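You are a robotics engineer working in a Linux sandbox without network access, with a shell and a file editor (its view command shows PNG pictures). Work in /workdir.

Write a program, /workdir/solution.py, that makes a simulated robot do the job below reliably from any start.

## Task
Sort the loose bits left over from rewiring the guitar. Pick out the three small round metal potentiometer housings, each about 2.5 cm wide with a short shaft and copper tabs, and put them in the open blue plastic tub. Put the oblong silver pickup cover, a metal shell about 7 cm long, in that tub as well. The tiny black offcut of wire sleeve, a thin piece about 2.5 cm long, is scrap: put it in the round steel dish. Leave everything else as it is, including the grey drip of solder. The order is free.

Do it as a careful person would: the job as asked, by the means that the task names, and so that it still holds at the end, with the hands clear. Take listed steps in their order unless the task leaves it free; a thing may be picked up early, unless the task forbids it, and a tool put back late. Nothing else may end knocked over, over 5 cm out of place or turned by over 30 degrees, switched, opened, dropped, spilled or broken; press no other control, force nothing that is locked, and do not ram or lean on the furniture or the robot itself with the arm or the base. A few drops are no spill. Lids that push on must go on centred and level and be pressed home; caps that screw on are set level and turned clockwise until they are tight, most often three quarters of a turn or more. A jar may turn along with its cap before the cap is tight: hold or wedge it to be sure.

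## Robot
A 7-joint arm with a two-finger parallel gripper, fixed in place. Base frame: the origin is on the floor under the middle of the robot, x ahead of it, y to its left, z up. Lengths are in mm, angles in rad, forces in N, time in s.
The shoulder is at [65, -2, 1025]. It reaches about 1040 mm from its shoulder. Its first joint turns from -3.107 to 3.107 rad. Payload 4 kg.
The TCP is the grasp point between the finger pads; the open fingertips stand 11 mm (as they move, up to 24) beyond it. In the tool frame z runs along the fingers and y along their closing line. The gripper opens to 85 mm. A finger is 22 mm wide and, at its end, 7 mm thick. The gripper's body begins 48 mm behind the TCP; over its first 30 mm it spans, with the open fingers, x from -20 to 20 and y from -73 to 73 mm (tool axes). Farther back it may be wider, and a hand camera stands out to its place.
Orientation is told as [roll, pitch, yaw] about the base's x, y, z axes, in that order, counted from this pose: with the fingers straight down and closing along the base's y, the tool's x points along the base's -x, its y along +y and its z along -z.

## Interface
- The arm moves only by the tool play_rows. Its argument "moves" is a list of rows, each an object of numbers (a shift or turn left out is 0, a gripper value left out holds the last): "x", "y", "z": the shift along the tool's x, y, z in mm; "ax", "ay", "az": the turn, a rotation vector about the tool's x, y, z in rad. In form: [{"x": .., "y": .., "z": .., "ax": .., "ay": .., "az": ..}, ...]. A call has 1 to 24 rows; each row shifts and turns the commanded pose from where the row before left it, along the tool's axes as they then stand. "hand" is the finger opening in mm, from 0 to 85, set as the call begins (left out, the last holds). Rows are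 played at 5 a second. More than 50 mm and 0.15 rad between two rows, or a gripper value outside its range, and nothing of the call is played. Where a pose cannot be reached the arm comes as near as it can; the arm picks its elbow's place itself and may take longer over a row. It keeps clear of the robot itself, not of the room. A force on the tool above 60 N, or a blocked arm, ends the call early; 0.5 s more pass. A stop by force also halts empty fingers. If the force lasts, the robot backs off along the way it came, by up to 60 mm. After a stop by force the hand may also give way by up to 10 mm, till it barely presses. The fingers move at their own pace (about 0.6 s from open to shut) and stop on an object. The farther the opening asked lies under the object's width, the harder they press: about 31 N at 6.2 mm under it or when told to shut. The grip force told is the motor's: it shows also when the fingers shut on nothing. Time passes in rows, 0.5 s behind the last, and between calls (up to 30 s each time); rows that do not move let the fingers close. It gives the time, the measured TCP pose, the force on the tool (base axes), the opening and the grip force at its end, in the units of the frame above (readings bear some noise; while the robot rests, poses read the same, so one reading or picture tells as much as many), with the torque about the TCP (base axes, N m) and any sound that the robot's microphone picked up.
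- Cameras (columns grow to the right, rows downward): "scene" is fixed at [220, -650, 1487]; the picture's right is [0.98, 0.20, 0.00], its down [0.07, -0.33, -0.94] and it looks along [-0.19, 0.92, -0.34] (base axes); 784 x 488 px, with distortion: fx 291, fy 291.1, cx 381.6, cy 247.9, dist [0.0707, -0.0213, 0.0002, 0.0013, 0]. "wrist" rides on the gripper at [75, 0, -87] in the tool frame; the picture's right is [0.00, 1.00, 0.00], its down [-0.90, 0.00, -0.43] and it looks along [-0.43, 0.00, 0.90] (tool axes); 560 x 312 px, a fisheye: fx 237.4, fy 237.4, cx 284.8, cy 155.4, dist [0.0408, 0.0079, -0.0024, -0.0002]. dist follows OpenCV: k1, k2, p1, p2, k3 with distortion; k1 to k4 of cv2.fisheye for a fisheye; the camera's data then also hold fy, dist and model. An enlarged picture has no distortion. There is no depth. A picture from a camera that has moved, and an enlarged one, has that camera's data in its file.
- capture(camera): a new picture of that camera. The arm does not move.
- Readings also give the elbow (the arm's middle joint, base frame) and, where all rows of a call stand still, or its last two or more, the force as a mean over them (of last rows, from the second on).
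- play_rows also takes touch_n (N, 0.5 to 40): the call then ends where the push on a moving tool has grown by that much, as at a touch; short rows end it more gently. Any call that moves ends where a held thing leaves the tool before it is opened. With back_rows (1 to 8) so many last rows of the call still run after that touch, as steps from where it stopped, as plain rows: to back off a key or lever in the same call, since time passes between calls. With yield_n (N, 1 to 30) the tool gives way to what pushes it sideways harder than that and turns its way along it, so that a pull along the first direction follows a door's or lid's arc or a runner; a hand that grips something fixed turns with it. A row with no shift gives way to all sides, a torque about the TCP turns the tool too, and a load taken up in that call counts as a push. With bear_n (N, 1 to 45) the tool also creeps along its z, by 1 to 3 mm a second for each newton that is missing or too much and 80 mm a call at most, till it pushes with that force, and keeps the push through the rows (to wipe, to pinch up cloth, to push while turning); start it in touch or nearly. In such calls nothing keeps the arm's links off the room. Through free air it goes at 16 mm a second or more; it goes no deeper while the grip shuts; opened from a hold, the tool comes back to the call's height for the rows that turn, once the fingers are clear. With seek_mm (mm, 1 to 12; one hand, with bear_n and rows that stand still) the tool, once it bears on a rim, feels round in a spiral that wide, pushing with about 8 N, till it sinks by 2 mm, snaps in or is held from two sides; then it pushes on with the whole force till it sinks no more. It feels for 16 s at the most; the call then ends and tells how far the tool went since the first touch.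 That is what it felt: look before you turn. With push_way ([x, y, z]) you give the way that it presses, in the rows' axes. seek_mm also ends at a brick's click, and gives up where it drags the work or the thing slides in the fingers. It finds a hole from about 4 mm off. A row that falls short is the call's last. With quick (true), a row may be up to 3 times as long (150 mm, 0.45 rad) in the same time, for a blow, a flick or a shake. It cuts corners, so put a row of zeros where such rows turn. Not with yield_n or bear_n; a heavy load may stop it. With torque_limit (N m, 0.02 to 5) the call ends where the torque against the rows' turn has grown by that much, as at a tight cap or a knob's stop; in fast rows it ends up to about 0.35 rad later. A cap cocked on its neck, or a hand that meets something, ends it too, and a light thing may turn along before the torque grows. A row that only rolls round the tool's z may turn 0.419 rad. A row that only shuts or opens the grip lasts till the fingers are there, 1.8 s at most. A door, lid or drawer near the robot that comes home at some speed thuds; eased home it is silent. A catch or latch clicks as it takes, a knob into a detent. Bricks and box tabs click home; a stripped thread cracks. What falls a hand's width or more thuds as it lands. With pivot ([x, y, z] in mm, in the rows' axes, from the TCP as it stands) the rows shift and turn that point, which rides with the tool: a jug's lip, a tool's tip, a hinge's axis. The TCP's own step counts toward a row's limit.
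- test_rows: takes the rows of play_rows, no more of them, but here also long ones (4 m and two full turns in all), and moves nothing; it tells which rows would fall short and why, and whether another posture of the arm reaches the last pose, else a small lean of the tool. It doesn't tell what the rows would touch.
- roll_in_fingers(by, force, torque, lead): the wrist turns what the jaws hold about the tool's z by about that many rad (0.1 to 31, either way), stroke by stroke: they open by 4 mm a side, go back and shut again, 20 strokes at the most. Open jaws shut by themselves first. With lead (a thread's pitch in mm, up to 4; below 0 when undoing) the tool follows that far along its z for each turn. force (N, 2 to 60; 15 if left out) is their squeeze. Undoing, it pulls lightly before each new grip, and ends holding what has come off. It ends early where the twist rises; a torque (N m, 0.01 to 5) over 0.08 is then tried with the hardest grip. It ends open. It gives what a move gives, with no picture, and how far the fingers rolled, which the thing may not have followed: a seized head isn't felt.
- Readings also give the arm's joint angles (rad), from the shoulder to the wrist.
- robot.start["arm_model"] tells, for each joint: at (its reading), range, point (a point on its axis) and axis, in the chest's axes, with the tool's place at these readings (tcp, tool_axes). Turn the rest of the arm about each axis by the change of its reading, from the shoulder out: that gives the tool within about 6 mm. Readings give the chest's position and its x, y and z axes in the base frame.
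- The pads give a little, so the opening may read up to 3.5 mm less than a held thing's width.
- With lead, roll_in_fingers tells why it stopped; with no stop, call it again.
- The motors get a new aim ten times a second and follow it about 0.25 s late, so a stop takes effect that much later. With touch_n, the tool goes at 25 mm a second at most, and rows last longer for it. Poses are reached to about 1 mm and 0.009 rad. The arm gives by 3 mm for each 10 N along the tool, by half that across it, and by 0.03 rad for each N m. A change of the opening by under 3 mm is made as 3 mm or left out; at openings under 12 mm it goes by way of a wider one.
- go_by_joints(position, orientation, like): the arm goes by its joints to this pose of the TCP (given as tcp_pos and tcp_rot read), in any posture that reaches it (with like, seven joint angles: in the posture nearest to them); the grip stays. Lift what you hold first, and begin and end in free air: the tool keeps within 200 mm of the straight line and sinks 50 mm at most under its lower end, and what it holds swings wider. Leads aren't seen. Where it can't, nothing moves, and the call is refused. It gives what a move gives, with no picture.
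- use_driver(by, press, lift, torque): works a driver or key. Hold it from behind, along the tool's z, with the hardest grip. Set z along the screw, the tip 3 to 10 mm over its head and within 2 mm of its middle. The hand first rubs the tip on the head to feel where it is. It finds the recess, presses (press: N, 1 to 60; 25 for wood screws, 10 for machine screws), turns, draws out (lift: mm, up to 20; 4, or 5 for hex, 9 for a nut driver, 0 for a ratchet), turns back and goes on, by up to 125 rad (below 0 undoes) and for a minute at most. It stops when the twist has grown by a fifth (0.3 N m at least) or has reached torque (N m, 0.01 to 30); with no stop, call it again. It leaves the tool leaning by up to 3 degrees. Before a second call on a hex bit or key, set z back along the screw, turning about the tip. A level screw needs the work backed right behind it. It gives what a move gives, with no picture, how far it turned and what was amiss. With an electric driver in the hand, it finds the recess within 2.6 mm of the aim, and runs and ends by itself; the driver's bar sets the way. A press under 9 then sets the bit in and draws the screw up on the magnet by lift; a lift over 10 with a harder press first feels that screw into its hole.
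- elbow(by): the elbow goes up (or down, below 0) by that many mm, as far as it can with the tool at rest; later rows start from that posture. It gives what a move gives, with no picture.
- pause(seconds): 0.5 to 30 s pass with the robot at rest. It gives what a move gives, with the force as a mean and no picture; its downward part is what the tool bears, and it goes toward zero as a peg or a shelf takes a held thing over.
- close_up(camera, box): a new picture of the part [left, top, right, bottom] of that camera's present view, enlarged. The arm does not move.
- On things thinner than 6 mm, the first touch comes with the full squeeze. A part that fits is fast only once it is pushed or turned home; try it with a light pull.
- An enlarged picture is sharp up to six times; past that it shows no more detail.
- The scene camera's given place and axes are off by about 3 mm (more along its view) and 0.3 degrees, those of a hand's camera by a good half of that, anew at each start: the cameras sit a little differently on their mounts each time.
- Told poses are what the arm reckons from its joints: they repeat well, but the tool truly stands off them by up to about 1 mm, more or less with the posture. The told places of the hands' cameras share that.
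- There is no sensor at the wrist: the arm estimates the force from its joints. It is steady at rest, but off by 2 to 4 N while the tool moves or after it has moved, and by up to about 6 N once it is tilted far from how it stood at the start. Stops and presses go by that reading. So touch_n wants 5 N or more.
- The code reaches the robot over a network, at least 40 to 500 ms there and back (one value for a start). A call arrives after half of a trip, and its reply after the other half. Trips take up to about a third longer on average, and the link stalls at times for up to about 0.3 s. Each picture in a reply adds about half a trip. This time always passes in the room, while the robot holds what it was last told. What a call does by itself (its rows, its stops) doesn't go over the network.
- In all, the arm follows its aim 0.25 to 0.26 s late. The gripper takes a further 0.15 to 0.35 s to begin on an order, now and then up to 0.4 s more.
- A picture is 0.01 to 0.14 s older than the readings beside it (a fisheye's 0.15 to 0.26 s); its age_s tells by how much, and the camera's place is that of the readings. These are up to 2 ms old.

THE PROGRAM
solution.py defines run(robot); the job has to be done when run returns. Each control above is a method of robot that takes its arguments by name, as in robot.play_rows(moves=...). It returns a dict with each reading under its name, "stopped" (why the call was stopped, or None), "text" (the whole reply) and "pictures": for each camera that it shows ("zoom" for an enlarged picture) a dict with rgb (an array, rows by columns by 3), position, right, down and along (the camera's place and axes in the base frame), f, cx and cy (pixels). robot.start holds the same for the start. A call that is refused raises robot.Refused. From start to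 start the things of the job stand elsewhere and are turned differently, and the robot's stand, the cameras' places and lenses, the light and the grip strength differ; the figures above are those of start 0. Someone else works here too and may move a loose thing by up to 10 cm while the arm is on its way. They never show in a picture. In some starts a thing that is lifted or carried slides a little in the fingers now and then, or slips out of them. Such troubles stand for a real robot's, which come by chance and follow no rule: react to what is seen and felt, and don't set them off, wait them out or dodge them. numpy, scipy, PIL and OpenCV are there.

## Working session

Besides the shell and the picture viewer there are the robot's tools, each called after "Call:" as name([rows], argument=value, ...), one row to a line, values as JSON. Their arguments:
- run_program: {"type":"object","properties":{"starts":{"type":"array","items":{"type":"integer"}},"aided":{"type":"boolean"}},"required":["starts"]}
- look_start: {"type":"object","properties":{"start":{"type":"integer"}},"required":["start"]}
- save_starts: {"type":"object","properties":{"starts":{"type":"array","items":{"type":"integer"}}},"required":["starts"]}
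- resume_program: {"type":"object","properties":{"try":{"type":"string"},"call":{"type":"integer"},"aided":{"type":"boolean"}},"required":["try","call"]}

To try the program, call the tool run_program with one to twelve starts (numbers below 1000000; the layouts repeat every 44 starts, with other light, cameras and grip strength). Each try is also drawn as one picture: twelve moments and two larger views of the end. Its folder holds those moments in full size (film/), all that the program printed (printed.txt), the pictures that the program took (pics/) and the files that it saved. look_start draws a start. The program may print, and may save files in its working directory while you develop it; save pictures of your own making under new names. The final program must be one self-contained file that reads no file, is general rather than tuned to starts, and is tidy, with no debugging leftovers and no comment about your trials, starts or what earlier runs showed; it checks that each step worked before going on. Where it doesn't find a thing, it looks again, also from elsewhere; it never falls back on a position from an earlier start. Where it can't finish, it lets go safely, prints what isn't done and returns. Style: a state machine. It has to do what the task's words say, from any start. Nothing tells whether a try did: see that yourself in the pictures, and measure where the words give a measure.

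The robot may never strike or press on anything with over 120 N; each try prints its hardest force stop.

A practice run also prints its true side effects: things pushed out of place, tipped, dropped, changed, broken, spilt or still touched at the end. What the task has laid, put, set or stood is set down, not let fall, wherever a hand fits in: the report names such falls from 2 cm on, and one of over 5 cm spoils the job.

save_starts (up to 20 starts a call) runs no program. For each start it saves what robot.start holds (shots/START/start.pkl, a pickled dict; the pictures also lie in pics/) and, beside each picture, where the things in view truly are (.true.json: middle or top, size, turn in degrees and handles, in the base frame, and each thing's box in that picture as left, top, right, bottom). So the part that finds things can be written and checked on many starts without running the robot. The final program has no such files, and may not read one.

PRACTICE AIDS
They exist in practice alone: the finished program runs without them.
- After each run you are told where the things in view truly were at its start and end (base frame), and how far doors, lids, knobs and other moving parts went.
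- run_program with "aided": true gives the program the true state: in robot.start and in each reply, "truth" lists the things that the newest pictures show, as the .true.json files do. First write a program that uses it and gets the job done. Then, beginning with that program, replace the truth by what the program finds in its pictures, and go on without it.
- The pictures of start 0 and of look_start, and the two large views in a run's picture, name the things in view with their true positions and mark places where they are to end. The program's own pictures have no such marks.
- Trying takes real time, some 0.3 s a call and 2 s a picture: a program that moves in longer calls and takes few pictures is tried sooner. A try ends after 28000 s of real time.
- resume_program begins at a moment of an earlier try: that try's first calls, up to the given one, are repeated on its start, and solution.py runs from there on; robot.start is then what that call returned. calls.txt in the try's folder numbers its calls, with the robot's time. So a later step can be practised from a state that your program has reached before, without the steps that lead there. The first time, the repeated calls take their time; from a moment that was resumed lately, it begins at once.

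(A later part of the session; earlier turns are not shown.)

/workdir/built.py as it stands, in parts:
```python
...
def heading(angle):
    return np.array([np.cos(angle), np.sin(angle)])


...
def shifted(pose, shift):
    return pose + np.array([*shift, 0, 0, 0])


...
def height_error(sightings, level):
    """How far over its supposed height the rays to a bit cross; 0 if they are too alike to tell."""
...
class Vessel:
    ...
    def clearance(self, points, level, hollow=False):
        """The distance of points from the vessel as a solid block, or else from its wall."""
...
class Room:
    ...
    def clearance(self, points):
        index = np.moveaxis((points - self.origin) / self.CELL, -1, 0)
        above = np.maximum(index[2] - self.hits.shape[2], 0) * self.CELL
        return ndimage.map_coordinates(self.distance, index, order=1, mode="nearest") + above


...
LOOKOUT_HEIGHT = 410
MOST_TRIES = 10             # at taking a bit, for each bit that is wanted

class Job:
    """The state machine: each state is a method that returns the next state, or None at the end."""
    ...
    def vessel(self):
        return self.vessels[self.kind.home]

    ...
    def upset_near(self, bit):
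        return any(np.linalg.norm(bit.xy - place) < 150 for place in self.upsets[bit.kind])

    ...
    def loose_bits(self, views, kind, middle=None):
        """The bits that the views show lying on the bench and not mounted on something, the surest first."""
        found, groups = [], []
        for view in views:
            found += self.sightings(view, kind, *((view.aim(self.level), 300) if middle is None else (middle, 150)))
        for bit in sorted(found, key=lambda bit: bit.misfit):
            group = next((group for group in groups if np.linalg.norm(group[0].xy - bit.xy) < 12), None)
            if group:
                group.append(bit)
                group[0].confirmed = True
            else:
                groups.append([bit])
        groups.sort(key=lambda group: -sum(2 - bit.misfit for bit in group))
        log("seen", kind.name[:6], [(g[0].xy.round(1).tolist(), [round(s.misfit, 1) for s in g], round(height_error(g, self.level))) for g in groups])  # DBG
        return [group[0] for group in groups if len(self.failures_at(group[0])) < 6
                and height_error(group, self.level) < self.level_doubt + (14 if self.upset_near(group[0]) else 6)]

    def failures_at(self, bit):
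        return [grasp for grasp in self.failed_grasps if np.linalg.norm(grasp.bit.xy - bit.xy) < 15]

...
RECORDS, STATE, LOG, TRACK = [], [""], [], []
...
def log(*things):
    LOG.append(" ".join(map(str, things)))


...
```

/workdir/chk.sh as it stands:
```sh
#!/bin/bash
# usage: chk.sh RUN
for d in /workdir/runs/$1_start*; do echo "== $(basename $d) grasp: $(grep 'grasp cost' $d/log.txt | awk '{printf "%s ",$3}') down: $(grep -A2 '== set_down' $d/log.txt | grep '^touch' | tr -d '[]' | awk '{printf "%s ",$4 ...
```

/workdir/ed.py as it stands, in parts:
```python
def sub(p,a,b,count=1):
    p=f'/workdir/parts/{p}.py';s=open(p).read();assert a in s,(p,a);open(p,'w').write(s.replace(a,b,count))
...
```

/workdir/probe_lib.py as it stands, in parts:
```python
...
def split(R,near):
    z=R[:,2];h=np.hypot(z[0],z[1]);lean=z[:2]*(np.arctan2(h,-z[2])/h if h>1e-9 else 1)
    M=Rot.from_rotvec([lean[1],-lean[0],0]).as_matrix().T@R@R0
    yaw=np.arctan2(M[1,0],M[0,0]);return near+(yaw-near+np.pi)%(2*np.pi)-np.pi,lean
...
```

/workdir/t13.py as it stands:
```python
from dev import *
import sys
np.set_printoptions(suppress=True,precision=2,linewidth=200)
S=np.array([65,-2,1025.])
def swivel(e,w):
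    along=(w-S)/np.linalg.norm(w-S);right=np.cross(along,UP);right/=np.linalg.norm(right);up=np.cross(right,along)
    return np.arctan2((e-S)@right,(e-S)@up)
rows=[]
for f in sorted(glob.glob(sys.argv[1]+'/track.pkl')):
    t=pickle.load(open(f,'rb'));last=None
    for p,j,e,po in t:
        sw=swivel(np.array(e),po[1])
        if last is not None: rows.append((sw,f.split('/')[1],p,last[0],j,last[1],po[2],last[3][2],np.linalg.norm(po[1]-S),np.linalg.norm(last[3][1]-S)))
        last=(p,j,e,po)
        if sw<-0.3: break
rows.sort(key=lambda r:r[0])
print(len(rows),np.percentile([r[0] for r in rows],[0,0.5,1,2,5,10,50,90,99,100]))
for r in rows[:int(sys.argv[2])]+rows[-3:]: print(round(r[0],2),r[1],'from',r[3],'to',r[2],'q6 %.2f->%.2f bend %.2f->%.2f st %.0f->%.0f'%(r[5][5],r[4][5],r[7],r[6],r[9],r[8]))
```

```bash
cd /workdir && ./chk.sh 014 130; python3 t13.py 'runs/014_*' 10; cp solution.py v014.py
```

```text
== 014_start10 grasp: 15.4 23.5 0.3 4.3 2.7 3.8  down: 2.87 -0.88 1.1 7.03 0.36 
FAILED LOOK
contents [([-14.0, 3.0], 2824), ([33.0, -21.0], 482)] [1, 3, 1]
== 014_start11 grasp: 1.4 0.6 1.5 0.3 10.3  down: -0.11 -0.67 -0.72 -0.26 -0.31 
contents [([-28.0, -1.0], 1815), ([8.0, -1.0], 499), ([34.0, 21.0], 490), ([39.0, -21.0], 481)] [1, 3, 1]
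== 014_start14 grasp: 15.2 3.5 0.3 1.8 0.9  down: 0.34 -0.71 -0.77 10.49 -0.3 
contents [([-25.0, -1.0], 2092), ([12.0, -10.0], 68), ([31.0, -4.0], 991)] [1, 3, 1]
== 014_start20 grasp: 0.3 0.3 1.3 1.5 8.4 37.3  down: -0.34 -0.77 -0.85 0.06 -1.28 
FAILED PICK
contents [([-22.0, -1.0], 2348), ([37.0, -22.0], 488), ([37.0, 15.0], 493)] [1, 3, 1]
== 014_start21 grasp: 0.3 2.2 8.1 0.3 1.4  down: -0.68 -2.79 -2.73 -0.46 -0.11 
contents [([-23.0, -1.0], 2402), ([33.0, 0.0], 1045)] [1, 3, 1]
== 014_start22 grasp: 1.0 1.3 3.1 2.3 0.3 0.3  down: 4.22 -1.3 0.31 -0.15 1.17 
STOP stopped in row 5: the held thing left the tool; the commande [733.9  213.5  829.2   -3.76   0.1   -0.08] [0.11 0.07 0.69 0.  
SLIP [733.9 213.5 829.2  -3.8   0.1  -0.1]
contents [([-23.0, 0.0], 2380), ([32.0, 14.0], 496), ([30.0, -21.0], 498)] [1, 3, 1]
== 014_start25 grasp: 2.0 6.0 2.1 0.3 1.1  down: -0.04 -0.75 -0.84 0.15 -0.92 
== search 319.4 48
contents [([-12.0, 3.0], 2995), ([37.0, -26.0], 510)] [1, 3, 1]
== 014_start26 grasp: 0.3 0.6 0.3 8.0 11.6  down: -0.23 2.23 -0.87 0.11 -0.41 
contents [([-25.0, -1.0], 2419), ([31.0, 21.0], 485), ([34.0, -23.0], 500)] [1, 3, 1]
== 014_start27 grasp: 2.4 5.9 0.3 0.3 0.3  down: -0.34 -0.66 -0.57 -0.28 0.95 
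contents [([-27.0, 4.0], 2394), ([31.0, -22.0], 496), ([33.0, 15.0], 497)] [1, 3, 1]
== 014_start7 grasp: 4.2 0.9 7.2 0.3 7.6  down: -0. -1.93 -2.26 0.16 0.23 
contents [([-37.0, -19.0], 515), ([-36.0, 21.0], 513), ([-7.0, 1.0], 516), ([26.0, 3.0], 1849)] [1, 3, 1]
968 [0.92 0.99 1.01 1.06 1.1  1.14 1.31 1.45 1.58 1.66]
0.92 014_start21 from [560.5  377.6  844.7   -1.52  -0.05   0.87] to [507.9  418.2  848.5   -1.7    0.03   0.8 ] q6 0.59->0.32 bend 0.65->0.60 st 528->480
0.95 014_start14 from [ 680.1   170.9  1020.3    -2.16    0.25    0.35] to [671.8  200.9  954.8   -2.49   0.39   0.23] q6 1.28->0.98 bend 1.35->1.24 st 611->549
0.98 014_start7 from [636.3  276.7  967.5   -2.56   0.09   0.18] to [634.4  272.8  917.6   -3.09   0.13   0.03] q6 1.45->1.40 bend 1.55->1.58 st 637->626
0.98 014_start14 from [ 633.2   202.8  1012.6    -1.93    0.08    0.34] to [628.3  226.2  966.    -2.27   0.16   0.25] q6 1.40->1.21 bend 1.47->1.40 st 619->587
0.99 014_start21 from [ 638.9   201.3  1008.4    -2.14    0.02    0.32] to [650.   196.1  953.    -2.78   0.04   0.18] q6 1.50->1.42 bend 1.56->1.57 st 641->635
0.99 014_start10 from [653.9  238.6  988.1   -2.5    0.3    0.19] to [642.4  269.7  934.8   -2.89   0.39   0.02] q6 1.32->1.26 bend 1.41->1.50 st 589->566
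1.0 014_start7 from [ 646.7   304.   1058.3    -1.57    0.      0.45] to [ 638.4   281.1  1016.5    -2.03    0.04    0.32] q6 1.54->1.43 bend 1.58->1.56 st 682->657
1.0 014_start21 from [507.9  418.2  848.5   -1.7    0.03   0.8 ] to [479.3  451.7  849.2   -1.89   0.11   0.73] q6 0.32->0.39 bend 0.60->0.67 st 480->460
1.01 014_start25 from [356.6  555.5  949.3   -0.4   -0.41   0.18] to [421.9  490.1  969.8   -0.68  -0.3    0.22] q6 1.60->1.53 bend 1.67->1.63 st 685->662
1.01 014_start22 from [655.1  305.9  948.5   -3.14   0.12   0.14] to [641.9  301.2  890.5   -3.76   0.08  -0.01] q6 1.46->1.48 bend 1.56->1.63 st 655->655
1.62 014_start26 from [370.9  542.2  949.5   -1.96   0.17   0.41] to [ 510.6   263.8  1041.4    -1.96    0.17    0.41] q6 1.28->1.49 bend 1.27->1.28 st 532->513
1.63 014_start25 from [317.5  547.1  949.2   -1.96   0.17   0.41] to [ 475.8   275.2  1048.9    -1.96    0.17    0.41] q6 1.31->1.51 bend 1.31->1.29 st 515->496
1.66 014_start22 from [ 582.1   373.2  1020.4    -1.96    0.17    0.42] to [ 690.4   289.5  1058.     -1.97    0.17    0.41] q6 1.45->1.60 bend 1.31->1.48 st 597->676
```

View /workdir/runs/014_start14/film.png

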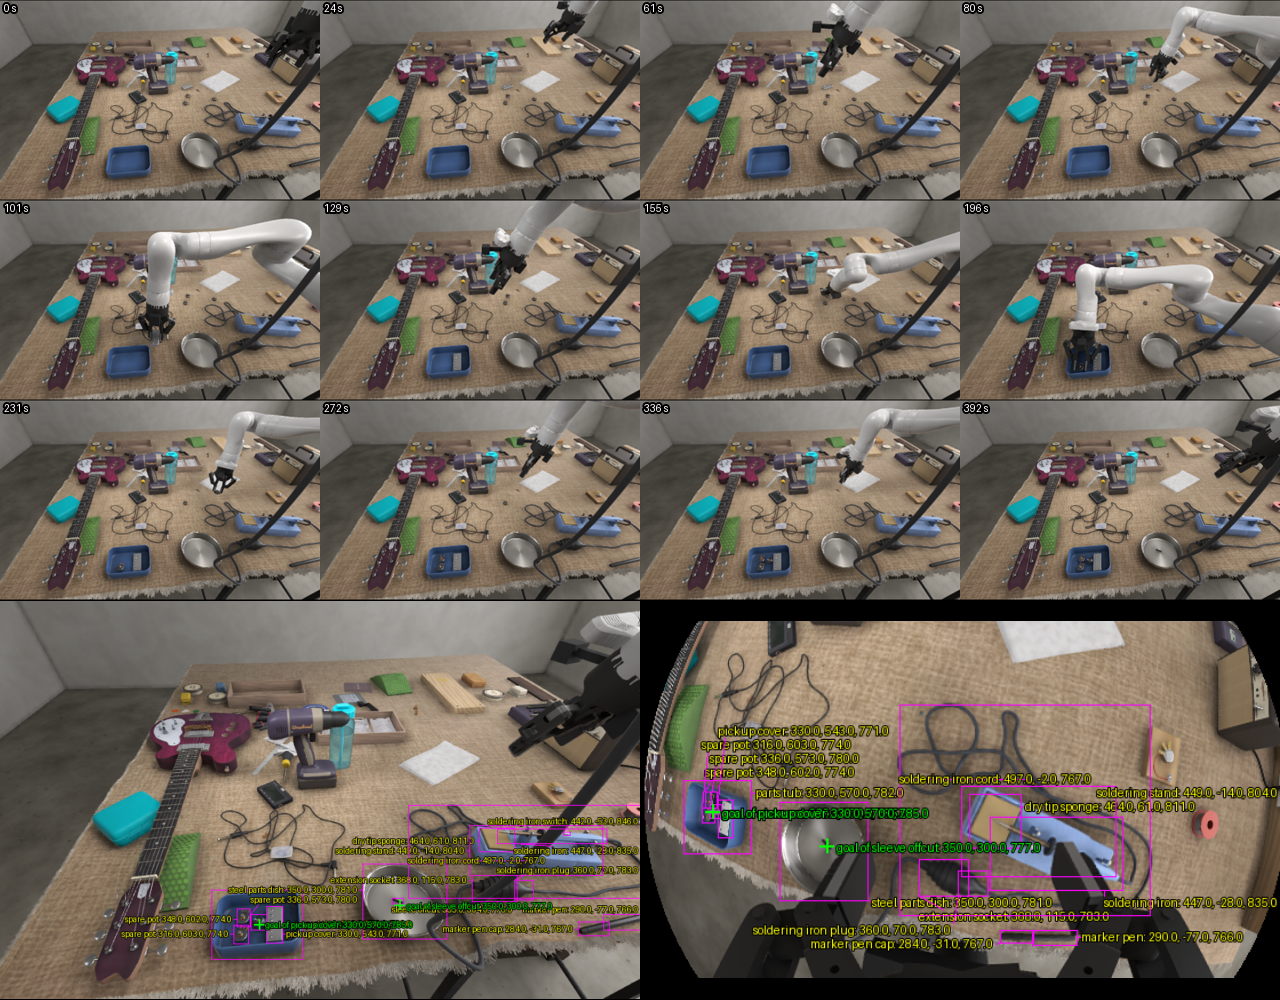

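```bash
cd /workdir && grep -v -E '^elbow|^path cost' runs/014_start20/log.txt | tail -62 | cut -c1-220
```

```text
grasp cost 1.5 440
grasp [688.  305.1] [684.29 303.43 785.14  -2.72   0.34   0.15] 0.375 36.5
near [([688.6, 308.5], 0.04)]
== pick 210.5 38
touch [-0.05  0.23  0.06  0.   -0.   -0.  ] [-1.1, 0.1, 0.2] stopped in row 9: the force on the tool changed by
shut 24.0 42.2 [-0.8, 0.8, -1.1] [-0.1  0.1  1.1 -0.   0.   0. ]
== carry 222.1 38
set-down cost 17.0
track tub (0.4, array([380., 574.]), 1.57)
spot [360.49 603.05 793.55  -2.88   0.19   0.24] 24.0
== set_down 229.7 39
touch [ 0.11  0.55 -0.85  0.    0.   -0.  ] [-1.5, 0.3, 1.5] stopped in row 12: the force on the tool changed b
== take_stock 242.3 40
track tub (0.6, array([377., 573.]), 1.57)
contents [([-28.0, -1.0], 1820), ([36.0, -22.0], 480), ([37.0, 16.0], 485)] [1, 2, 0]
== choose 246.6 42
== inspect 246.6 42
seen potent [([803.6, 282.2], [0.0, 0.1], -4)]
== approach 257.6 44
grasp cost 8.4 2420
grasp [803.6 282.2] [800.5  274.93 784.09  -1.97   0.29   0.69] 0.75 36.5
near [([801.0, 279.3], 0.04)]
== pick 271.5 45
touch [-0.11 -0.76 -0.09  0.   -0.   -0.  ] [-2.8, 0.7, 0.7] stopped in row 9: the force on the tool changed by
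shut 23.1 41.7 [-2.2, 0.6, -0.6] [-0.3  0.6  0.9  0.   0.   0. ]
== carry 283.3 45
set-down cost 20.8
track tub (0.39, array([377., 571.]), 1.57)
spot [382.57 583.48 795.44  -1.57   0.     0.  ] 23.1
== set_down 301.7 46
touch [ 0.43  0.72  0.06  0.   -0.   -0.  ] [-0.2, 0.9, 1.2] stopped in row 12: the force on the tool changed b
== take_stock 314.0 47
track tub (0.6, array([377., 571.]), 1.57)
contents [([-22.0, -1.0], 2332), ([37.0, -22.0], 491), ([37.0, 16.0], 494)] [1, 3, 0]
== choose 318.4 49
== inspect 318.4 49
seen sleeve [([981.5, 283.8], [0.2, 0.2], 5)]
== approach 329.0 51
grasp cost 37.3 1320
grasp [981.5 283.8] [969.18 275.67 783.46  -2.56   0.73   0.48] 0.875 25.8
near [([980.4, 284.3], 0.4)]
== pick 340.0 52
touch [-0.28  0.44  0.54 -0.    0.   -0.  ] [-3.0, 0.3, 1.4] stopped in row 10: the force on the tool changed b
shut 4.4 38.6 [-2.2, 0.5, 1.1] [ 1.  -0.3  1.5 -0.   0.  -0. ]
== carry 352.0 52
set-down cost 1.4
track dish (0.15, array([399., 298.]), 0.0)
spot [388.68 306.64 799.08  -0.79  -0.62   0.62] 4.4
== set_down 385.5 53
touch [ 0.12  0.56 -1.28  0.   -0.   -0.  ] [-0.8, 0.1, 0.0] stopped in row 11: the force on the tool changed b
== take_stock 397.0 54
track dish (0.6, array([398., 298.]), 0.0)
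contents [([-19.0, 17.0], 86)] [1, 3, 1]
== choose 402.9 56
== review 402.9 56
track tub (0.6, array([379., 568.]), 1.57)
contents [([-22.0, -1.0], 2348), ([37.0, -22.0], 488), ([37.0, 15.0], 493)] [1, 3, 1]
track dish (0.59, array([398., 297.]), 0.0)
contents [([-20.0, 17.0], 85)] [1, 3, 1]
== choose 412.2 60
== park 412.2 60
== report 429.6 60
```

```bash
cd /workdir && grep -v -E '^elbow|^path cost' runs/014_start10/log.txt | head -42 | cut -c1-220; echo; grep -v -E '^elbow|^path cost' runs/014_start25/log.txt | grep -E 'seen|==' | cut -c1-220 | grep -E 'seen|search'; cat dev.py
```

```text
== prepare 0.0 0
== survey 13.7 0
tub 0.6 [330. 567.] 1.57 756.5
dish 0.36 [347. 302.] 0.0 756.5
seen pickup [([755.9, 243.3], [0.0, 0.0, 0.1, 0.1, 0.5], 0)]
seen potent [([587.3, 250.6], [0.0, 0.1, 0.1], 1), ([662.9, 308.7], [0.1, 0.1, 0.2], -1), ([679.2, 257.6], [0.0, 0.3, 0.3], 2)]
seen sleeve [([806.5, 208.0], [0.4, 0.5, 0.5, 0.6], 0)]
== choose 53.1 18
== inspect 53.1 18
seen pickup [([754.3, 239.9], [0.0, 0.2], 3)]
== approach 74.0 20
grasp cost 15.4 5500
grasp [754.3 239.9] [753.06 235.96 784.74  -4.29   0.04   0.29] -0.25 45.9
near []
FAILED LOOK
== choose 90.9 21
== inspect 90.9 21
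seen pickup [([754.4, 240.7], [0.0, 0.2], -2)]
== approach 102.7 23
grasp cost 23.5 5500
grasp [754.4 240.7] [753.18 236.81 784.74  -4.29   0.04   0.29] -0.25 45.9
near []
== pick 117.8 24
touch [ 0.22  0.09  2.56  0.   -0.   -0.01] [-1.4, 1.3, 2.7] stopped in row 12: the force on the tool changed b
shut 29.9 31.0 [-0.7, 2.0, 1.0] [0.4 0.3 5.2 0.  0.  0. ]
== carry 130.4 24
set-down cost 14.8
track tub (0.4, array([327., 570.]), 1.58)
spot [330.02 541.82 796.23  -3.14  -0.25  -0.  ] 29.2
== set_down 141.2 25
touch [0.38 0.08 2.87 0.   0.   0.  ] [-2.8, 0.5, 0.9] stopped in row 8: the force on the tool changed by
== take_stock 153.5 26
track tub (0.6, array([329., 567.]), 1.59)
contents [([-28.0, 4.0], 1793)] [1, 0, 0]
== choose 163.8 28
== inspect 163.8 28
seen potent [([664.6, 305.4], [0.0, 0.1], -3), ([589.2, 246.6], [0.0, 0.1], -5), ([679.3, 252.2], [0.0, 0.2], -1)]
== approach 173.8 30
grasp cost 0.3 154
grasp [589.2 246.6] [588.86 244.87 783.28  -1.77   0.02   0.12] 0.125 36.5
near [([589.1, 246.6], 0.08)]
== pick 180.1 31

seen pickup [([646.0, 277.9], [0.0, 0.1, 0.1], 2)]
seen potent [([716.4, 293.7], [0.0, 0.1, 0.1, 0.1, 0.2], 1), ([725.9, 223.0], [0.0, 0.0, 0.1, 0.1], 0), ([474.6, 316.9], [0.0, 0.1, 0.2], 4)]
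seen sleeve [([502.7, 278.4], [0.6, 0.6, 0.7, 0.9], 2)]
seen pickup [([643.0, 274.8], [0.0, 0.2], -1)]
seen potent [([713.8, 291.0], [0.0, 0.1], 3), ([723.7, 218.3], [0.0, 0.1], 5)]
seen potent [([724.1, 218.6], [0.0, 0.1], 10)]
seen potent [([472.2, 313.8], [0.1, 0.1], 1)]
seen sleeve [([499.0, 275.2], [0.3, 0.3], 3)]
== search 319.4 48
seen potent [([725.4, 219.9], [0.0, 0.1, 0.3, 0.3], 3), ([639.6, -215.1], [0.0], 0)]
seen potent [([723.9, 217.4], [0.0, 0.1], 8)]
import glob,pickle,cv2,numpy as np
src=''.join(open(f).read() for f in sorted(glob.glob('/workdir/parts/*.py')))
open('/workdir/built.py','w').write(src)
from built import *
STARTS=[1,3,5,10,13,16,19,21,30]
def load(s):
    o,t,tops=pickle.load(open(f'/workdir/runs/006_start{s}/survey.pkl','rb'))
    return o,t,tops
def overlay(v):
    im=v.picture['rgb'][...,::-1].copy()
    im[v.odd>1]=(im[v.odd>1]*0.5+[0,0,120]).astype(np.uint8);im[~v.valid]=(im[~v.valid]*0.5+[100,0,0]).astype(np.uint8)
    return im
def recs(run): return pickle.load(open(glob.glob(f'/workdir/runs/{run}/records.pkl')[0],'rb'))
def sheet(ims,cols=3,out='m1.png',h=None):
    ims=[cv2.resize(i,(int(i.shape[1]*(h or 312)/i.shape[0]),h or 312),interpolation=cv2.INTER_AREA) for i in ims]
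    w=max(i.shape[1] for i in ims); ims=[np.pad(i,((0,0),(0,w-i.shape[1]),(0,0))) for i in ims]
    while len(ims)%cols: ims.append(ims[0]*0)
    cv2.imwrite('/workdir/'+out,np.vstack([np.hstack(ims[i:i+cols]) for i in range(0,len(ims),cols)]))
def show(run,idx,cols=3,h=None,out='m1.png'):
    r=recs(run);ims=[]
    for i in idx:
        im=r[i][1]['rgb'][...,::-1].copy();cv2.putText(im,f'{i} {r[i][0]}',(5,18),0,0.6,(0,255,255),2);ims.append(im)
    sheet(ims,cols,out,h)
def view_of(r): return View(r[1],r[2],r[3],r[4])
def ortho(v,mid,half,z=760,cell=1):
    g=Grid(mid,half,cell);s,*c=v.lay(g,z,*v.picture['rgb'].transpose(2,0,1))
    return np.ascontiguousarray(np.uint8(np.dstack(c[::-1])*(0.5+0.5*s[...,None])))
```

```bash
cd /workdir && grep -v -E '^elbow|^path cost' runs/014_start20/log.txt | head -62 | cut -c1-220; python3 - <<'E'
import glob,re,ast
import numpy as np
hs=[]
for f in sorted(glob.glob('/workdir/runs/01[2-4]_*/log.txt')):
    st=''
    for l in open(f):
        if l.startswith('=='): st=l.split()[1]
        if l.startswith('seen'):
            k=l.split()[1]
            for xy,m,h in ast.literal_eval(l.split(' ',2)[2]):
                if len(m)>1: hs.append((h,st,k,xy,m,f.split('/')[3]))
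hs.sort()
print(len(hs)); print(np.percentile([h[0] for h in hs if h[1]=='inspect'],[0,1,5,50,95,99,100]))
for h in hs[-25:]: print(h)
for h in hs[:5]: print(h)
E
```

```text
== prepare 0.0 0
== survey 13.8 0
tub 0.6 [378. 575.] 1.57 761.0
dish 0.39 [399. 307.] 0.0 761.0
seen pickup [([615.1, 287.1], [0.0, 0.1, 0.3], 0)]
seen potent [([706.4, 170.2], [0.0, 0.0, 0.1, 0.1, 0.1], -1), ([689.1, 308.4], [0.1, 0.1, 0.1, 0.2], -1), ([804.1, 283.0], [0.1, 0.1, 0.2, 0.3], 0)]
seen sleeve [([982.6, 285.1], [0.2, 0.3], 0)]
== choose 49.5 18
== inspect 49.5 18
seen pickup [([614.8, 281.7], [0.0, 0.2], 1)]
== approach 69.2 20
grasp cost 0.3 330
grasp [614.8 281.7] [613.39 280.8  784.54  -2.56   0.1    0.07] 0.125 42
near [([615.7, 286.1], 0.06)]
== pick 76.9 21
touch [ 0.25 -0.33 12.56 -0.    0.    0.  ] [-0.8, -0.3, 1.7] stopped in row 6: the force on the tool changed by
FAILED PICK
== choose 86.3 21
== inspect 86.3 21
seen pickup [([560.5, 306.4], [0.0, 0.0], -3)]
== approach 93.3 23
grasp cost 0.3 330
grasp [560.5 306.4] [558.96 305.72 784.54  -2.7    0.11   0.05] 0.125 42
near [([561.1, 306.0], 0.09)]
== pick 97.8 24
touch [-0.11 -0.22 -1.24  0.    0.   -0.  ] [-1.1, 0.1, 1.0] stopped in row 15: the force on the tool changed b
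shut 28.8 42.2 [-0.5, 0.5, -0.3] [ 0.2  0.1  0.9  0.  -0.   0. ]
== carry 110.4 24
set-down cost 13.7
track tub (0.41, array([382., 575.]), 1.57)
spot [382.46 545.38 793.54  -3.14   0.     0.  ] 28.8
== set_down 115.3 25
touch [-0.36  0.52 -0.34  0.    0.01 -0.  ] [-0.1, 0.7, 0.1] stopped in row 11: the force on the tool changed b
== take_stock 127.8 26
track tub (0.6, array([377., 573.]), 1.57)
contents [([-28.0, -1.0], 1827)] [1, 0, 0]
== choose 135.7 28
== inspect 135.7 28
seen potent [([802.3, 279.8], [0.0, 0.1], 2), ([706.1, 166.1], [0.1, 0.1], 3), ([688.0, 305.7], [0.1, 0.2], 3)]
== approach 147.0 30
grasp cost 1.3 616
grasp [706.1 166.1] [704.89 164.92 783.99  -2.35   0.09   0.09] 0.125 36.5
near [([705.8, 168.1], 0.02)]
== pick 153.5 31
touch [-0.07  0.04 -0.09  0.01  0.   -0.01] [-0.8, -0.2, 0.1] stopped in row 10: the force on the tool changed b
shut 24.0 41.8 [-0.1, 0.1, -0.4] [ 0.2 -0.1  1.1 -0.  -0.   0. ]
== carry 165.2 31
set-down cost 16.8
track tub (0.42, array([382., 575.]), 1.57)
spot [401.95 605.14 792.07  -3.14   0.12   0.18] 24.0
== set_down 175.4 32
touch [ 0.55  0.36 -0.77  0.   -0.   -0.  ] [-0.5, 0.9, 1.1] stopped in row 13: the force on the tool changed b
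== take_stock 187.9 33
track tub (0.6, array([377., 572.]), 1.57)
contents [([-27.0, -1.0], 1844), ([37.0, -22.0], 483)] [1, 1, 0]
== choose 193.8 35
== inspect 193.8 35
seen potent [([688.0, 305.1], [0.1, 0.3], 3), ([802.6, 279.0], [0.1], 0)]
== approach 203.2 37
grasp cost 1.5 440
grasp [688.  305.1] [684.29 303.43 785.14  -2.72   0.34   0.15] 0.375 36.5
near [([688.6, 308.5], 0.04)]
339
[-20.    -9.24  -6.    -1.     6.    20.03  22.  ]
(4, 'inspect', 'potent', [508.7, 242.9], [0.1, 0.4], '013_start17')
(4, 'inspect', 'potent', [640.6, 285.6], [0.0, 0.1], '014_start14')
(4, 'inspect', 'potent', [655.5, 254.1], [0.2, 0.2], '012_start1')
(4, 'inspect', 'potent', [661.8, 227.4], [0.0, 0.0], '013_start17')
(4, 'inspect', 'potent', [663.6, 242.7], [0.1, 0.1], '012_start2')
(4, 'inspect', 'potent', [690.0, 179.8], [0.1, 0.1], '013_start17')
(4, 'inspect', 'potent', [699.6, 256.9], [0.2, 0.2], '014_start14')
(4, 'inspect', 'potent', [706.2, 141.6], [0.1, 0.2], '012_start24')
(4, 'inspect', 'sleeve', [655.1, 328.3], [0.3, 0.3], '012_start3')
(4, 'inspect', 'sleeve', [732.9, 175.8], [0.7, 0.7], '013_start6')
(4, 'survey', 'potent', [454.3, 223.6], [0.0, 0.4], '013_start6')
(4, 'survey', 'potent', [474.6, 316.9], [0.0, 0.1, 0.2], '014_start25')
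(5, 'inspect', 'potent', [723.7, 218.3], [0.0, 0.1], '014_start25')
(5, 'inspect', 'sleeve', [981.5, 283.8], [0.2, 0.2], '014_start20')
(6, 'inspect', 'pickup', [737.5, 224.5], [0.0, 0.1], '014_start7')
(6, 'inspect', 'potent', [667.1, 131.6], [0.0, 0.1], '013_start4')
(6, 'inspect', 'sleeve', [703.2, 102.7], [0.4, 0.4], '013_start17')
(7, 'inspect', 'potent', [829.9, 306.4], [0.0, 0.1], '013_start13')
(8, 'inspect', 'pickup', [596.8, 212.3], [0.0, 0.2], '012_start1')
(8, 'inspect', 'potent', [723.9, 217.4], [0.0, 0.1], '014_start25')
(9, 'inspect', 'potent', [725.3, 231.2], [0.2, 0.2], '013_start4')
(10, 'inspect', 'potent', [724.1, 218.6], [0.0, 0.1], '014_start25')
(20, 'inspect', 'potent', [685.3, -267.5], [0.2, 0.3], '012_start23')
(21, 'inspect', 'potent', [690.3, -262.6], [0.1, 0.2], '012_start23')
(22, 'inspect', 'potent', [691.6, -264.6], [0.2, 0.3], '012_start23')
(-20, 'inspect', 'sleeve', [879.3, 181.8], [0.2, 0.3], '014_start7')
(-17, 'inspect', 'sleeve', [879.4, 181.3], [0.3, 0.3], '013_start7')
(-9, 'inspect', 'potent', [527.9, 359.2], [0.1, 0.1], '014_start11')
(-9, 'inspect', 'sleeve', [704.2, 373.3], [0.2, 0.4], '013_start11')
(-8, 'inspect', 'potent', [457.0, 296.3], [0.2, 0.7], '013_start11')
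```

```bash
cd /workdir && grep -h -B8 'SLIP' runs/0*/log.txt | grep -E 'SLIP|shut|grasp \[' | cut -c1-120; cat ed.py
python3 - <<'E'
from ed import *
sub('60_job','''        return [group[0] for group in groups if len(self.failures_at(group[0])) < 6
                and height_error(group, self.level) < self.level_doubt + (14 if self.upset_near(group[0]) else 6)]
''','''        return [group[0] for group in groups
                if height_error(group, self.level) < MOUNTED and len(self.failures_at(group[0])) < 6]
''')
sub('60_job','''MOST_TRIES = 10 ''','''MOUNTED = 15                # a look-alike this far over the bench is part of something else
MOST_TRIES = 10 ''')
E
cat > parts/95_fake.py <<'E'


_carry, _set_down, _init = Job.carry, Job.set_down, Job.__init__
FAKE = {}


def init(self, robot):
    _init(self, robot)
    FAKE["rng"] = np.random.default_rng(int(robot.start["pictures"]["wrist"]["rgb"].sum()))
    FAKE["count"] = 0


def offset(self):
    rng = FAKE["rng"]
    for _ in range(100):
        shift = rng.uniform(35, 100) * heading(rng.uniform(0, 7))
        xy = self.vessel.xy + shift
        pts = np.array([[*(xy + 70 * heading(a)), self.level + 30] for a in range(7)])
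        if self.planner.room.clearance(pts).min() > 10 and xy[0] > 290:
            break
    self.vessel.xy = xy
    log("FAILED (fake move)", STATE[0], shift.round())
    return shift


def carry(self):
    if self.misses == 0 and not self.arm.lost_load:
        FAKE["late"] = FAKE["rng"].random() < 0.5
        if not FAKE["late"]:
            offset(self)
            self.vessel.angle += FAKE["rng"].uniform(-0.4, 0.4) * (self.vessel.name == "tub")
    return _carry(self)


def set_down(self):
    if FAKE.pop("late", False):
        shift = offset(self)
        self.spot = shifted(self.spot, (*shift, 0))
    return _set_down(self)


Job.carry, Job.set_down, Job.__init__ = carry, set_down, init
E
python3 -c "import dev" && cp built.py solution.py && mv parts/95_fake.py fake.txt
```

```text
shut 29.2 26.4 [-1.1, -0.9, 0.2] [ 0.3  0.5  0.7 -0.   0.   0. ]
SLIP [665.4 291.3 842.   -1.8   0.1   0.5]
shut 4.3 32.4 [-0.1, 0.3, -0.2] [ 0.7  0.1  0.6  0.  -0.  -0. ]
SLIP [447.  294.4 840.   -1.9   0.2   0.6]
shut 4.3 31.3 [0.2, -0.9, 2.2] [-0.3  0.8  2.5 -0.   0.  -0. ]
SLIP [375.6 301.4 844.2   0.8  -0.1  -0.1]
shut 28.8 28.5 [-0.2, -0.4, -1.1] [-0.1  0.  -0.3  0.  -0.  -0. ]
SLIP [622.9 246.5 835.5  -4.3   0.   -0.1]
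shut 28.7 29.7 [1.7, 0.3, -0.1] [ 0.9  0.3  2.9  0.  -0.  -0. ]
SLIP [461.  427.7 852.5  -3.    0.2   0. ]
grasp [663.6 242.7] [661.93 242.92 784.19  -3.25   0.12  -0.01] 0.125 36.5
shut 24.1 30.1 [0.1, 0.3, 0.2] [ 0.9 -0.7  1.   0.  -0.   0. ]
SLIP [657.5 240.9 830.2  -3.2   0.1  -0. ]
shut 24.1 31.3 [-0.9, 1.4, -0.6] [ 0.1  0.3  1.3 -0.  -0.  -0. ]
SLIP [524.8 320.8 833.4  -2.1   0.1   0.1]
grasp [901.2 227.1] [895.9  220.43 784.7   -2.23   0.46   0.59] 0.75 21.4
shut 4.8 27.4 [-2.0, 2.8, 3.8] [ 0.1  0.1  0.9  0.  -0.   0. ]
SLIP [882.7 199.6 820.2  -2.2   0.5   0.6]
shut 22.0 25.8 [-1.4, -1.7, 0.8] [ 0.5  0.1  1.5 -0.   0.  -0. ]
SLIP [428.6 333.7 842.4  -2.2   0.3   0.4]
grasp [739.5 207.2] [738.18 208.18 780.84  -3.75   0.1   -0.07] 0.125 42
shut 28.7 42.8 [-0.7, -0.4, 0.2] [ 0.  -0.5  3.  -0.   0.  -0. ]
SLIP [733.9 213.5 829.2  -3.8   0.1  -0.1]
def sub(p,a,b,count=1):
    p=f'/workdir/parts/{p}.py';s=open(p).read();assert a in s,(p,a);open(p,'w').write(s.replace(a,b,count))
def between(p,a,b,new):
    p=f'/workdir/parts/{p}.py';s=open(p).read();i=s.index(a);j=s.index(b,i) if b else len(s);open(p,'w').write(s[:i]+new+s[j:])
```

Call:
run_program(starts=[28,30,31,32])

```text
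start 28: the program ran to its end; ended at 476 s after 287 calls; force stops 0; side effects: none; picture: runs/015_start28/film.png
truly, at the start (base frame, mm): spare pot middle [481.0, 306.0, 770.0], turned -8.0 degrees; parts tub middle [330.0, 570.0, 782.0], turned -90.0 degrees; spare pot middle [701.0, 208.0, 770.0], turned 97.0 degrees; spare pot middle [648.0, 220.0, 770.0], turned 70.0 degrees; pickup cover middle [732.0, 283.0, 767.0], turned -23.0 degrees; steel parts dish middle [350.0, 300.0, 781.0], turned 180.0 degrees; soldering iron middle [447.0, -28.0, 835.0], turned -11.0 degrees; dry tip sponge middle [464.0, 61.0, 811.0], turned 169.0 degrees; soldering stand middle [449.0, -14.0, 804.0], turned 169.0 degrees; soldering iron cord middle [497.0, -2.0, 767.0]; soldering iron plug middle [360.0, 70.0, 783.0], turned -10.0 degrees; extension socket middle [368.0, 115.0, 783.0], turned -10.0 degrees; marker pen cap middle [284.0, -31.0, 767.0], turned -172.0 degrees; marker pen middle [290.0, -77.0, 766.0], turned -172.0 degrees; wiring jig middle [640.0, -210.0, 777.0], turned 180.0 degrees
truly, at the end (base frame, mm): spare pot middle [332.0, 569.0, 774.0], turned -24.0 degrees; parts tub middle [330.0, 570.0, 782.0], turned -90.0 degrees; spare pot middle [350.0, 538.0, 774.0], turned 89.0 degrees; spare pot middle [313.0, 537.0, 774.0], turned -90.0 degrees; pickup cover middle [327.0, 603.0, 771.0], turned 175.0 degrees; sleeve offcut middle [349.0, 305.0, 776.0], turned -60.0 degrees; steel parts dish middle [350.0, 299.0, 781.0], turned -180.0 degrees; dry tip sponge middle [464.0, 61.0, 811.0], turned 169.0 degrees; soldering iron middle [447.0, -28.0, 835.0], turned -11.0 degrees; extension socket middle [368.0, 115.0, 783.0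], turned -10.0 degrees; soldering iron plug middle [360.0, 70.0, 783.0], turned -10.0 degrees; soldering stand middle [449.0, -14.0, 804.0], turned 169.0 degrees; soldering iron cord middle [497.0, -2.0, 767.0]; marker pen cap middle [284.0, -31.0, 767.0], turned -172.0 degrees; marker pen middle [290.0, -77.0, 766.0], turned -172.0 degrees; drill chuck middle [768.0, 367.0, 958.0], turned to 0.0 degrees (shut 0.0, open 360.0)
truly, parts that move: drill chuck turns from 0 (shut) to 360 (open) degrees: 0 at the start, 0 to 0 on the way, 0 at the end; drill clutch ring turns from 0 (shut) to 180 (open) degrees: 0 at the start, 0 to 0 on the way, 0 at the end; drill trigger slides from 0 (shut) to 7 (open) mm: -0 at the start, -0 to -0 on the way, -0 at the end; drill battery release latch turns from 0 (shut) to 12 (open) degrees: -0 at the start, -0 to -0 on the way, -0 at the end; sixth string tuning peg turns from 0 (shut) to 360 (open) degrees: 0 at the start, 0 to 0 on the way, 0 at the end; drill direction switch slides from -4 (shut) to 4 (open) mm: -4 at the start, -4 to -4 on the way, -4 at the end; fifth string tuning peg turns from 0 (shut) to 360 (open) degrees: 0 at the start, 0 to 0 on the way, 0 at the end; fourth string tuning peg turns from 0 (shut) to 360 (open) degrees: 0 at the start, 0 to 0 on the way, 0 at the end
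Done: the pots and the cover are in the tub, the offcut is in the dish.

start 30: the program ran to its end; ended at 641 s after 408 calls; force stops 0; side effects: none; picture: runs/015_start30/film.png
truly, at the start (base frame, mm): spare pot middle [681.0, 252.0, 770.0], turned -110.0 degrees; parts tub middle [330.0, 620.0, 782.0], turned -90.0 degrees; spare pot middle [645.0, 360.0, 770.0], turned -174.0 degrees; spare pot middle [459.0, 363.0, 770.0], turned -87.0 degrees; pickup cover middle [728.0, 348.0, 767.0], turned 139.0 degrees; steel parts dish middle [350.0, 350.0, 781.0], turned 180.0 degrees; dry tip sponge middle [464.0, 111.0, 811.0], turned 169.0 degrees; extension socket middle [368.0, 165.0, 783.0], turned -10.0 degrees; soldering iron plug middle [360.0, 120.0, 783.0], turned -10.0 degrees; soldering iron middle [447.0, 22.0, 835.0], turned -11.0 degrees; soldering stand middle [449.0, 36.0, 804.0], turned 169.0 degrees; soldering iron cord middle [497.0, 48.0, 767.0]; angled jack plug middle [443.0, 476.0, 766.0], turned 85.0 degrees; extension lead middle [195.0, 355.0, 1494.0]; marker pen cap middle [284.0, 19.0, 767.0], turned -172.0 degrees; drill chuck middle [768.0, 417.0, 958.0], turned to 0.0 degrees (shut 0.0, open 360.0)
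truly, at the end (base frame, mm): spare pot middle [308.0, 585.0, 774.0], turned 95.0 degrees; parts tub middle [330.0, 619.0, 782.0], turned -90.0 degrees; spare pot middle [347.0, 583.0, 774.0], turned -64.0 degrees; spare pot middle [349.0, 653.0, 774.0], turned 102.0 degrees; pickup cover middle [729.0, 348.0, 767.0], turned 168.0 degrees; sleeve offcut middle [347.0, 363.0, 776.0], turned -90.0 degrees; steel parts dish middle [350.0, 350.0, 781.0], turned 180.0 degrees; soldering iron middle [447.0, 22.0, 835.0], turned -11.0 degrees; dry tip sponge middle [464.0, 111.0, 811.0], turned 169.0 degrees; soldering stand middle [449.0, 36.0, 804.0], turned 169.0 degrees; soldering iron plug middle [360.0, 120.0, 783.0], turned -10.0 degrees; extension socket middle [368.0, 165.0, 783.0], turned -10.0 degrees; soldering iron cord middle [497.0, 48.0, 767.0]; marker pen cap middle [284.0, 19.0, 767.0], turned -172.0 degrees; marker pen middle [290.0, -27.0, 766.0], turned -172.0 degrees; wiring jig middle [640.0, -160.0, 777.0], turned 180.0 degrees
truly, parts that move: drill chuck turns from 0 (shut) to 360 (open) degrees: 0 at the start, 0 to 0 on the way, 0 at the end; soldering iron switch slides from 0 (shut) to 8 (open) mm: 0 at the start, 0 to 0 on the way, 0 at the end; drill clutch ring turns from 0 (shut) to 180 (open) degrees: 0 at the start, 0 to 0 on the way, 0 at the end; drill trigger slides from 0 (shut) to 7 (open) mm: -0 at the start, -0 to -0 on the way, -0 at the end; drill battery release latch turns from 0 (shut) to 12 (open) degrees: -0 at the start, -0 to -0 on the way, -0 at the end; drill direction switch slides from -4 (shut) to 4 (open) mm: -4 at the start, -4 to -4 on the way, -4 at the end; sixth string tuning peg turns from 0 (shut) to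 360 (open) degrees: 0 at the start, 0 to 0 on the way, 0 at the end; fifth string tuning peg turns from 0 (shut) to 360 (open) degrees: 0 at the start, 0 to 0 on the way, 0 at the end
Not done: 1 of 1 pickup cover(s) not seen in the tub.

start 31: the program ran to its end; ended at 509 s after 341 calls; force stops 0; side effects: none; picture: runs/015_start31/film.png
truly, at the start (base frame, mm): spare pot middle [565.0, 248.0, 770.0], turned 175.0 degrees; parts tub middle [330.0, 570.0, 782.0], turned -90.0 degrees; spare pot middle [525.0, 292.0, 770.0], turned -106.0 degrees; spare pot middle [690.0, 305.0, 770.0], turned 128.0 degrees; pickup cover middle [751.0, 205.0, 767.0], turned -12.0 degrees; steel parts dish middle [350.0, 300.0, 781.0], turned 180.0 degrees; angled jack plug middle [443.0, 426.0, 766.0], turned 85.0 degrees; extension socket middle [368.0, 115.0, 783.0], turned -10.0 degrees; soldering iron plug middle [360.0, 70.0, 783.0], turned -10.0 degrees; small pick bag middle [503.0, 528.0, 769.0], turned 175.0 degrees; dry tip sponge middle [464.0, 61.0, 811.0], turned 169.0 degrees; guitar lead middle [547.0, 533.0, 764.0]
truly, at the end (base frame, mm): spare pot middle [348.0, 604.0, 774.0], turned -84.0 degrees; parts tub middle [330.0, 570.0, 782.0], turned -90.0 degrees; spare pot middle [314.0, 603.0, 774.0], turned -91.0 degrees; spare pot middle [328.0, 570.0, 774.0], turned -178.0 degrees; pickup cover middle [326.0, 541.0, 771.0], turned -180.0 degrees; sleeve offcut middle [324.0, 307.0, 776.0], turned -15.0 degrees; steel parts dish middle [351.0, 299.0, 781.0], turned 179.0 degrees; dry tip sponge middle [464.0, 61.0, 811.0], turned 169.0 degrees; soldering iron middle [447.0, -28.0, 835.0], turned -11.0 degrees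; extension socket middle [368.0, 115.0, 783.0], turned -10.0 degrees; soldering iron plug middle [360.0, 70.0, 783.0], turned -10.0 degrees; soldering stand middle [449.0, -14.0, 804.0], turned 169.0 degrees; soldering iron cord middle [497.0, -2.0, 767.0]; marker pen cap middle [284.0, -31.0, 767.0], turned -172.0 degrees; marker pen middle [290.0, -77.0, 766.0], turned -172.0 degrees; drill chuck middle [768.0, 367.0, 958.0], turned to 0.0 degrees (shut 0.0, open 360.0)
truly, parts that move: drill chuck turns from 0 (shut) to 360 (open) degrees: 0 at the start, 0 to 0 on the way, 0 at the end; drill clutch ring turns from 0 (shut) to 180 (open) degrees: 0 at the start, 0 to 0 on the way, 0 at the end; drill trigger slides from 0 (shut) to 7 (open) mm: -0 at the start, -0 to -0 on the way, -0 at the end; drill battery release latch turns from 0 (shut) to 12 (open) degrees: -0 at the start, -0 to -0 on the way, -0 at the end; drill direction switch slides from -4 (shut) to 4 (open) mm: -4 at the start, -4 to -4 on the way, -4 at the end; sixth string tuning peg turns from 0 (shut) to 360 (open) degrees: 0 at the start, 0 to 0 on the way, 0 at the end; tuner power key slides from 0 (shut) to 2 (open) mm: -0 at the start, -0 to -0 on the way, -0 at the end; fifth string tuning peg turns from 0 (shut) to 360 (open) degrees: 0 at the start, 0 to 0 on the way, 0 at the end
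Done: the pots and the cover are in the tub, the offcut is in the dish.

start 32: the program ran to its end; ended at 508 s after 312 calls; force stops 0; side effects: none; picture: runs/015_start32/film.png
truly, at the start (base frame, mm): spare pot middle [547.0, 248.0, 770.0], turned -63.0 degrees; parts tub middle [330.0, 520.0, 782.0], turned -90.0 degrees; spare pot middle [636.0, 218.0, 770.0], turned 140.0 degrees; spare pot middle [656.0, 106.0, 770.0], turned -98.0 degrees; pickup cover middle [711.0, 185.0, 767.0], turned 132.0 degrees; steel parts dish middle [350.0, 250.0, 781.0], turned 180.0 degrees; angled jack plug middle [443.0, 376.0, 766.0], turned 85.0 degrees; extension lead middle [194.0, 258.0, 1494.0]; small pick bag middle [503.0, 478.0, 769.0], turned 175.0 degrees; fourth string tuning peg middle [286.0, 671.0, 810.0], turned to 0.0 degrees (shut 0.0, open 360.0); fifth string tuning peg middle [326.0, 671.0, 808.0], turned to 0.0 degrees (shut 0.0, open 360.0); sixth string tuning peg middle [366.0, 672.0, 807.0], turned to 0.0 degrees (shut 0.0, open 360.0); guitar lead middle [547.0, 483.0, 764.0]
truly, at the end (base frame, mm): spare pot middle [332.0, 517.0, 774.0], turned -2.0 degrees; parts tub middle [330.0, 521.0, 782.0], turned -90.0 degrees; spare pot middle [350.0, 488.0, 774.0], turned -71.0 degrees; spare pot middle [311.0, 486.0, 774.0], turned -91.0 degrees; pickup cover middle [330.0, 552.0, 771.0], turned 0.0 degrees; sleeve offcut middle [365.0, 252.0, 776.0], turned -135.0 degrees; steel parts dish middle [361.0, 250.0, 781.0], turned -177.0 degrees; dry tip sponge middle [464.0, 12.0, 811.0], turned 169.0 degrees; extension socket middle [364.0, 66.0, 783.0], turned -7.0 degrees; soldering iron switch middle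 [442.0, -103.0, 846.0], slid to 0.0 (shut 0.0, open 8.0); soldering iron plug middle [359.0, 21.0, 783.0], turned -7.0 degrees; soldering iron middle [447.0, -78.0, 835.0], turned -11.0 degrees; soldering stand middle [449.0, -64.0, 804.0], turned 169.0 degrees; soldering iron cord middle [497.0, -52.0, 767.0]; marker pen cap middle [284.0, -81.0, 767.0], turned -172.0 degrees; angled jack plug middle [443.0, 376.0, 766.0], turned 85.0 degrees
truly, parts that move: fourth string tuning peg turns from 0 (shut) to 360 (open) degrees: 0 at the start, 0 to 0 on the way, 0 at the end; fifth string tuning peg turns from 0 (shut) to 360 (open) degrees: 0 at the start, 0 to 0 on the way, 0 at the end; sixth string tuning peg turns from 0 (shut) to 360 (open) degrees: 0 at the start, 0 to 0 on the way, 0 at the end; soldering iron switch slides from 0 (shut) to 8 (open) mm: 0 at the start, 0 to 0 on the way, 0 at the end; drill chuck turns from 0 (shut) to 360 (open) degrees: 0 at the start, 0 to 0 on the way, 0 at the end; drill clutch ring turns from 0 (shut) to 180 (open) degrees: 0 at the start, 0 to 0 on the way, 0 at the end; drill trigger slides from 0 (shut) to 7 (open) mm: -0 at the start, -0 to -0 on the way, -0 at the end; drill battery release latch turns from 0 (shut) to 12 (open) degrees: -0 at the start, -0 to -0 on the way, -0 at the end
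Done: the pots and the cover are in the tub, the offcut is in the dish.
```

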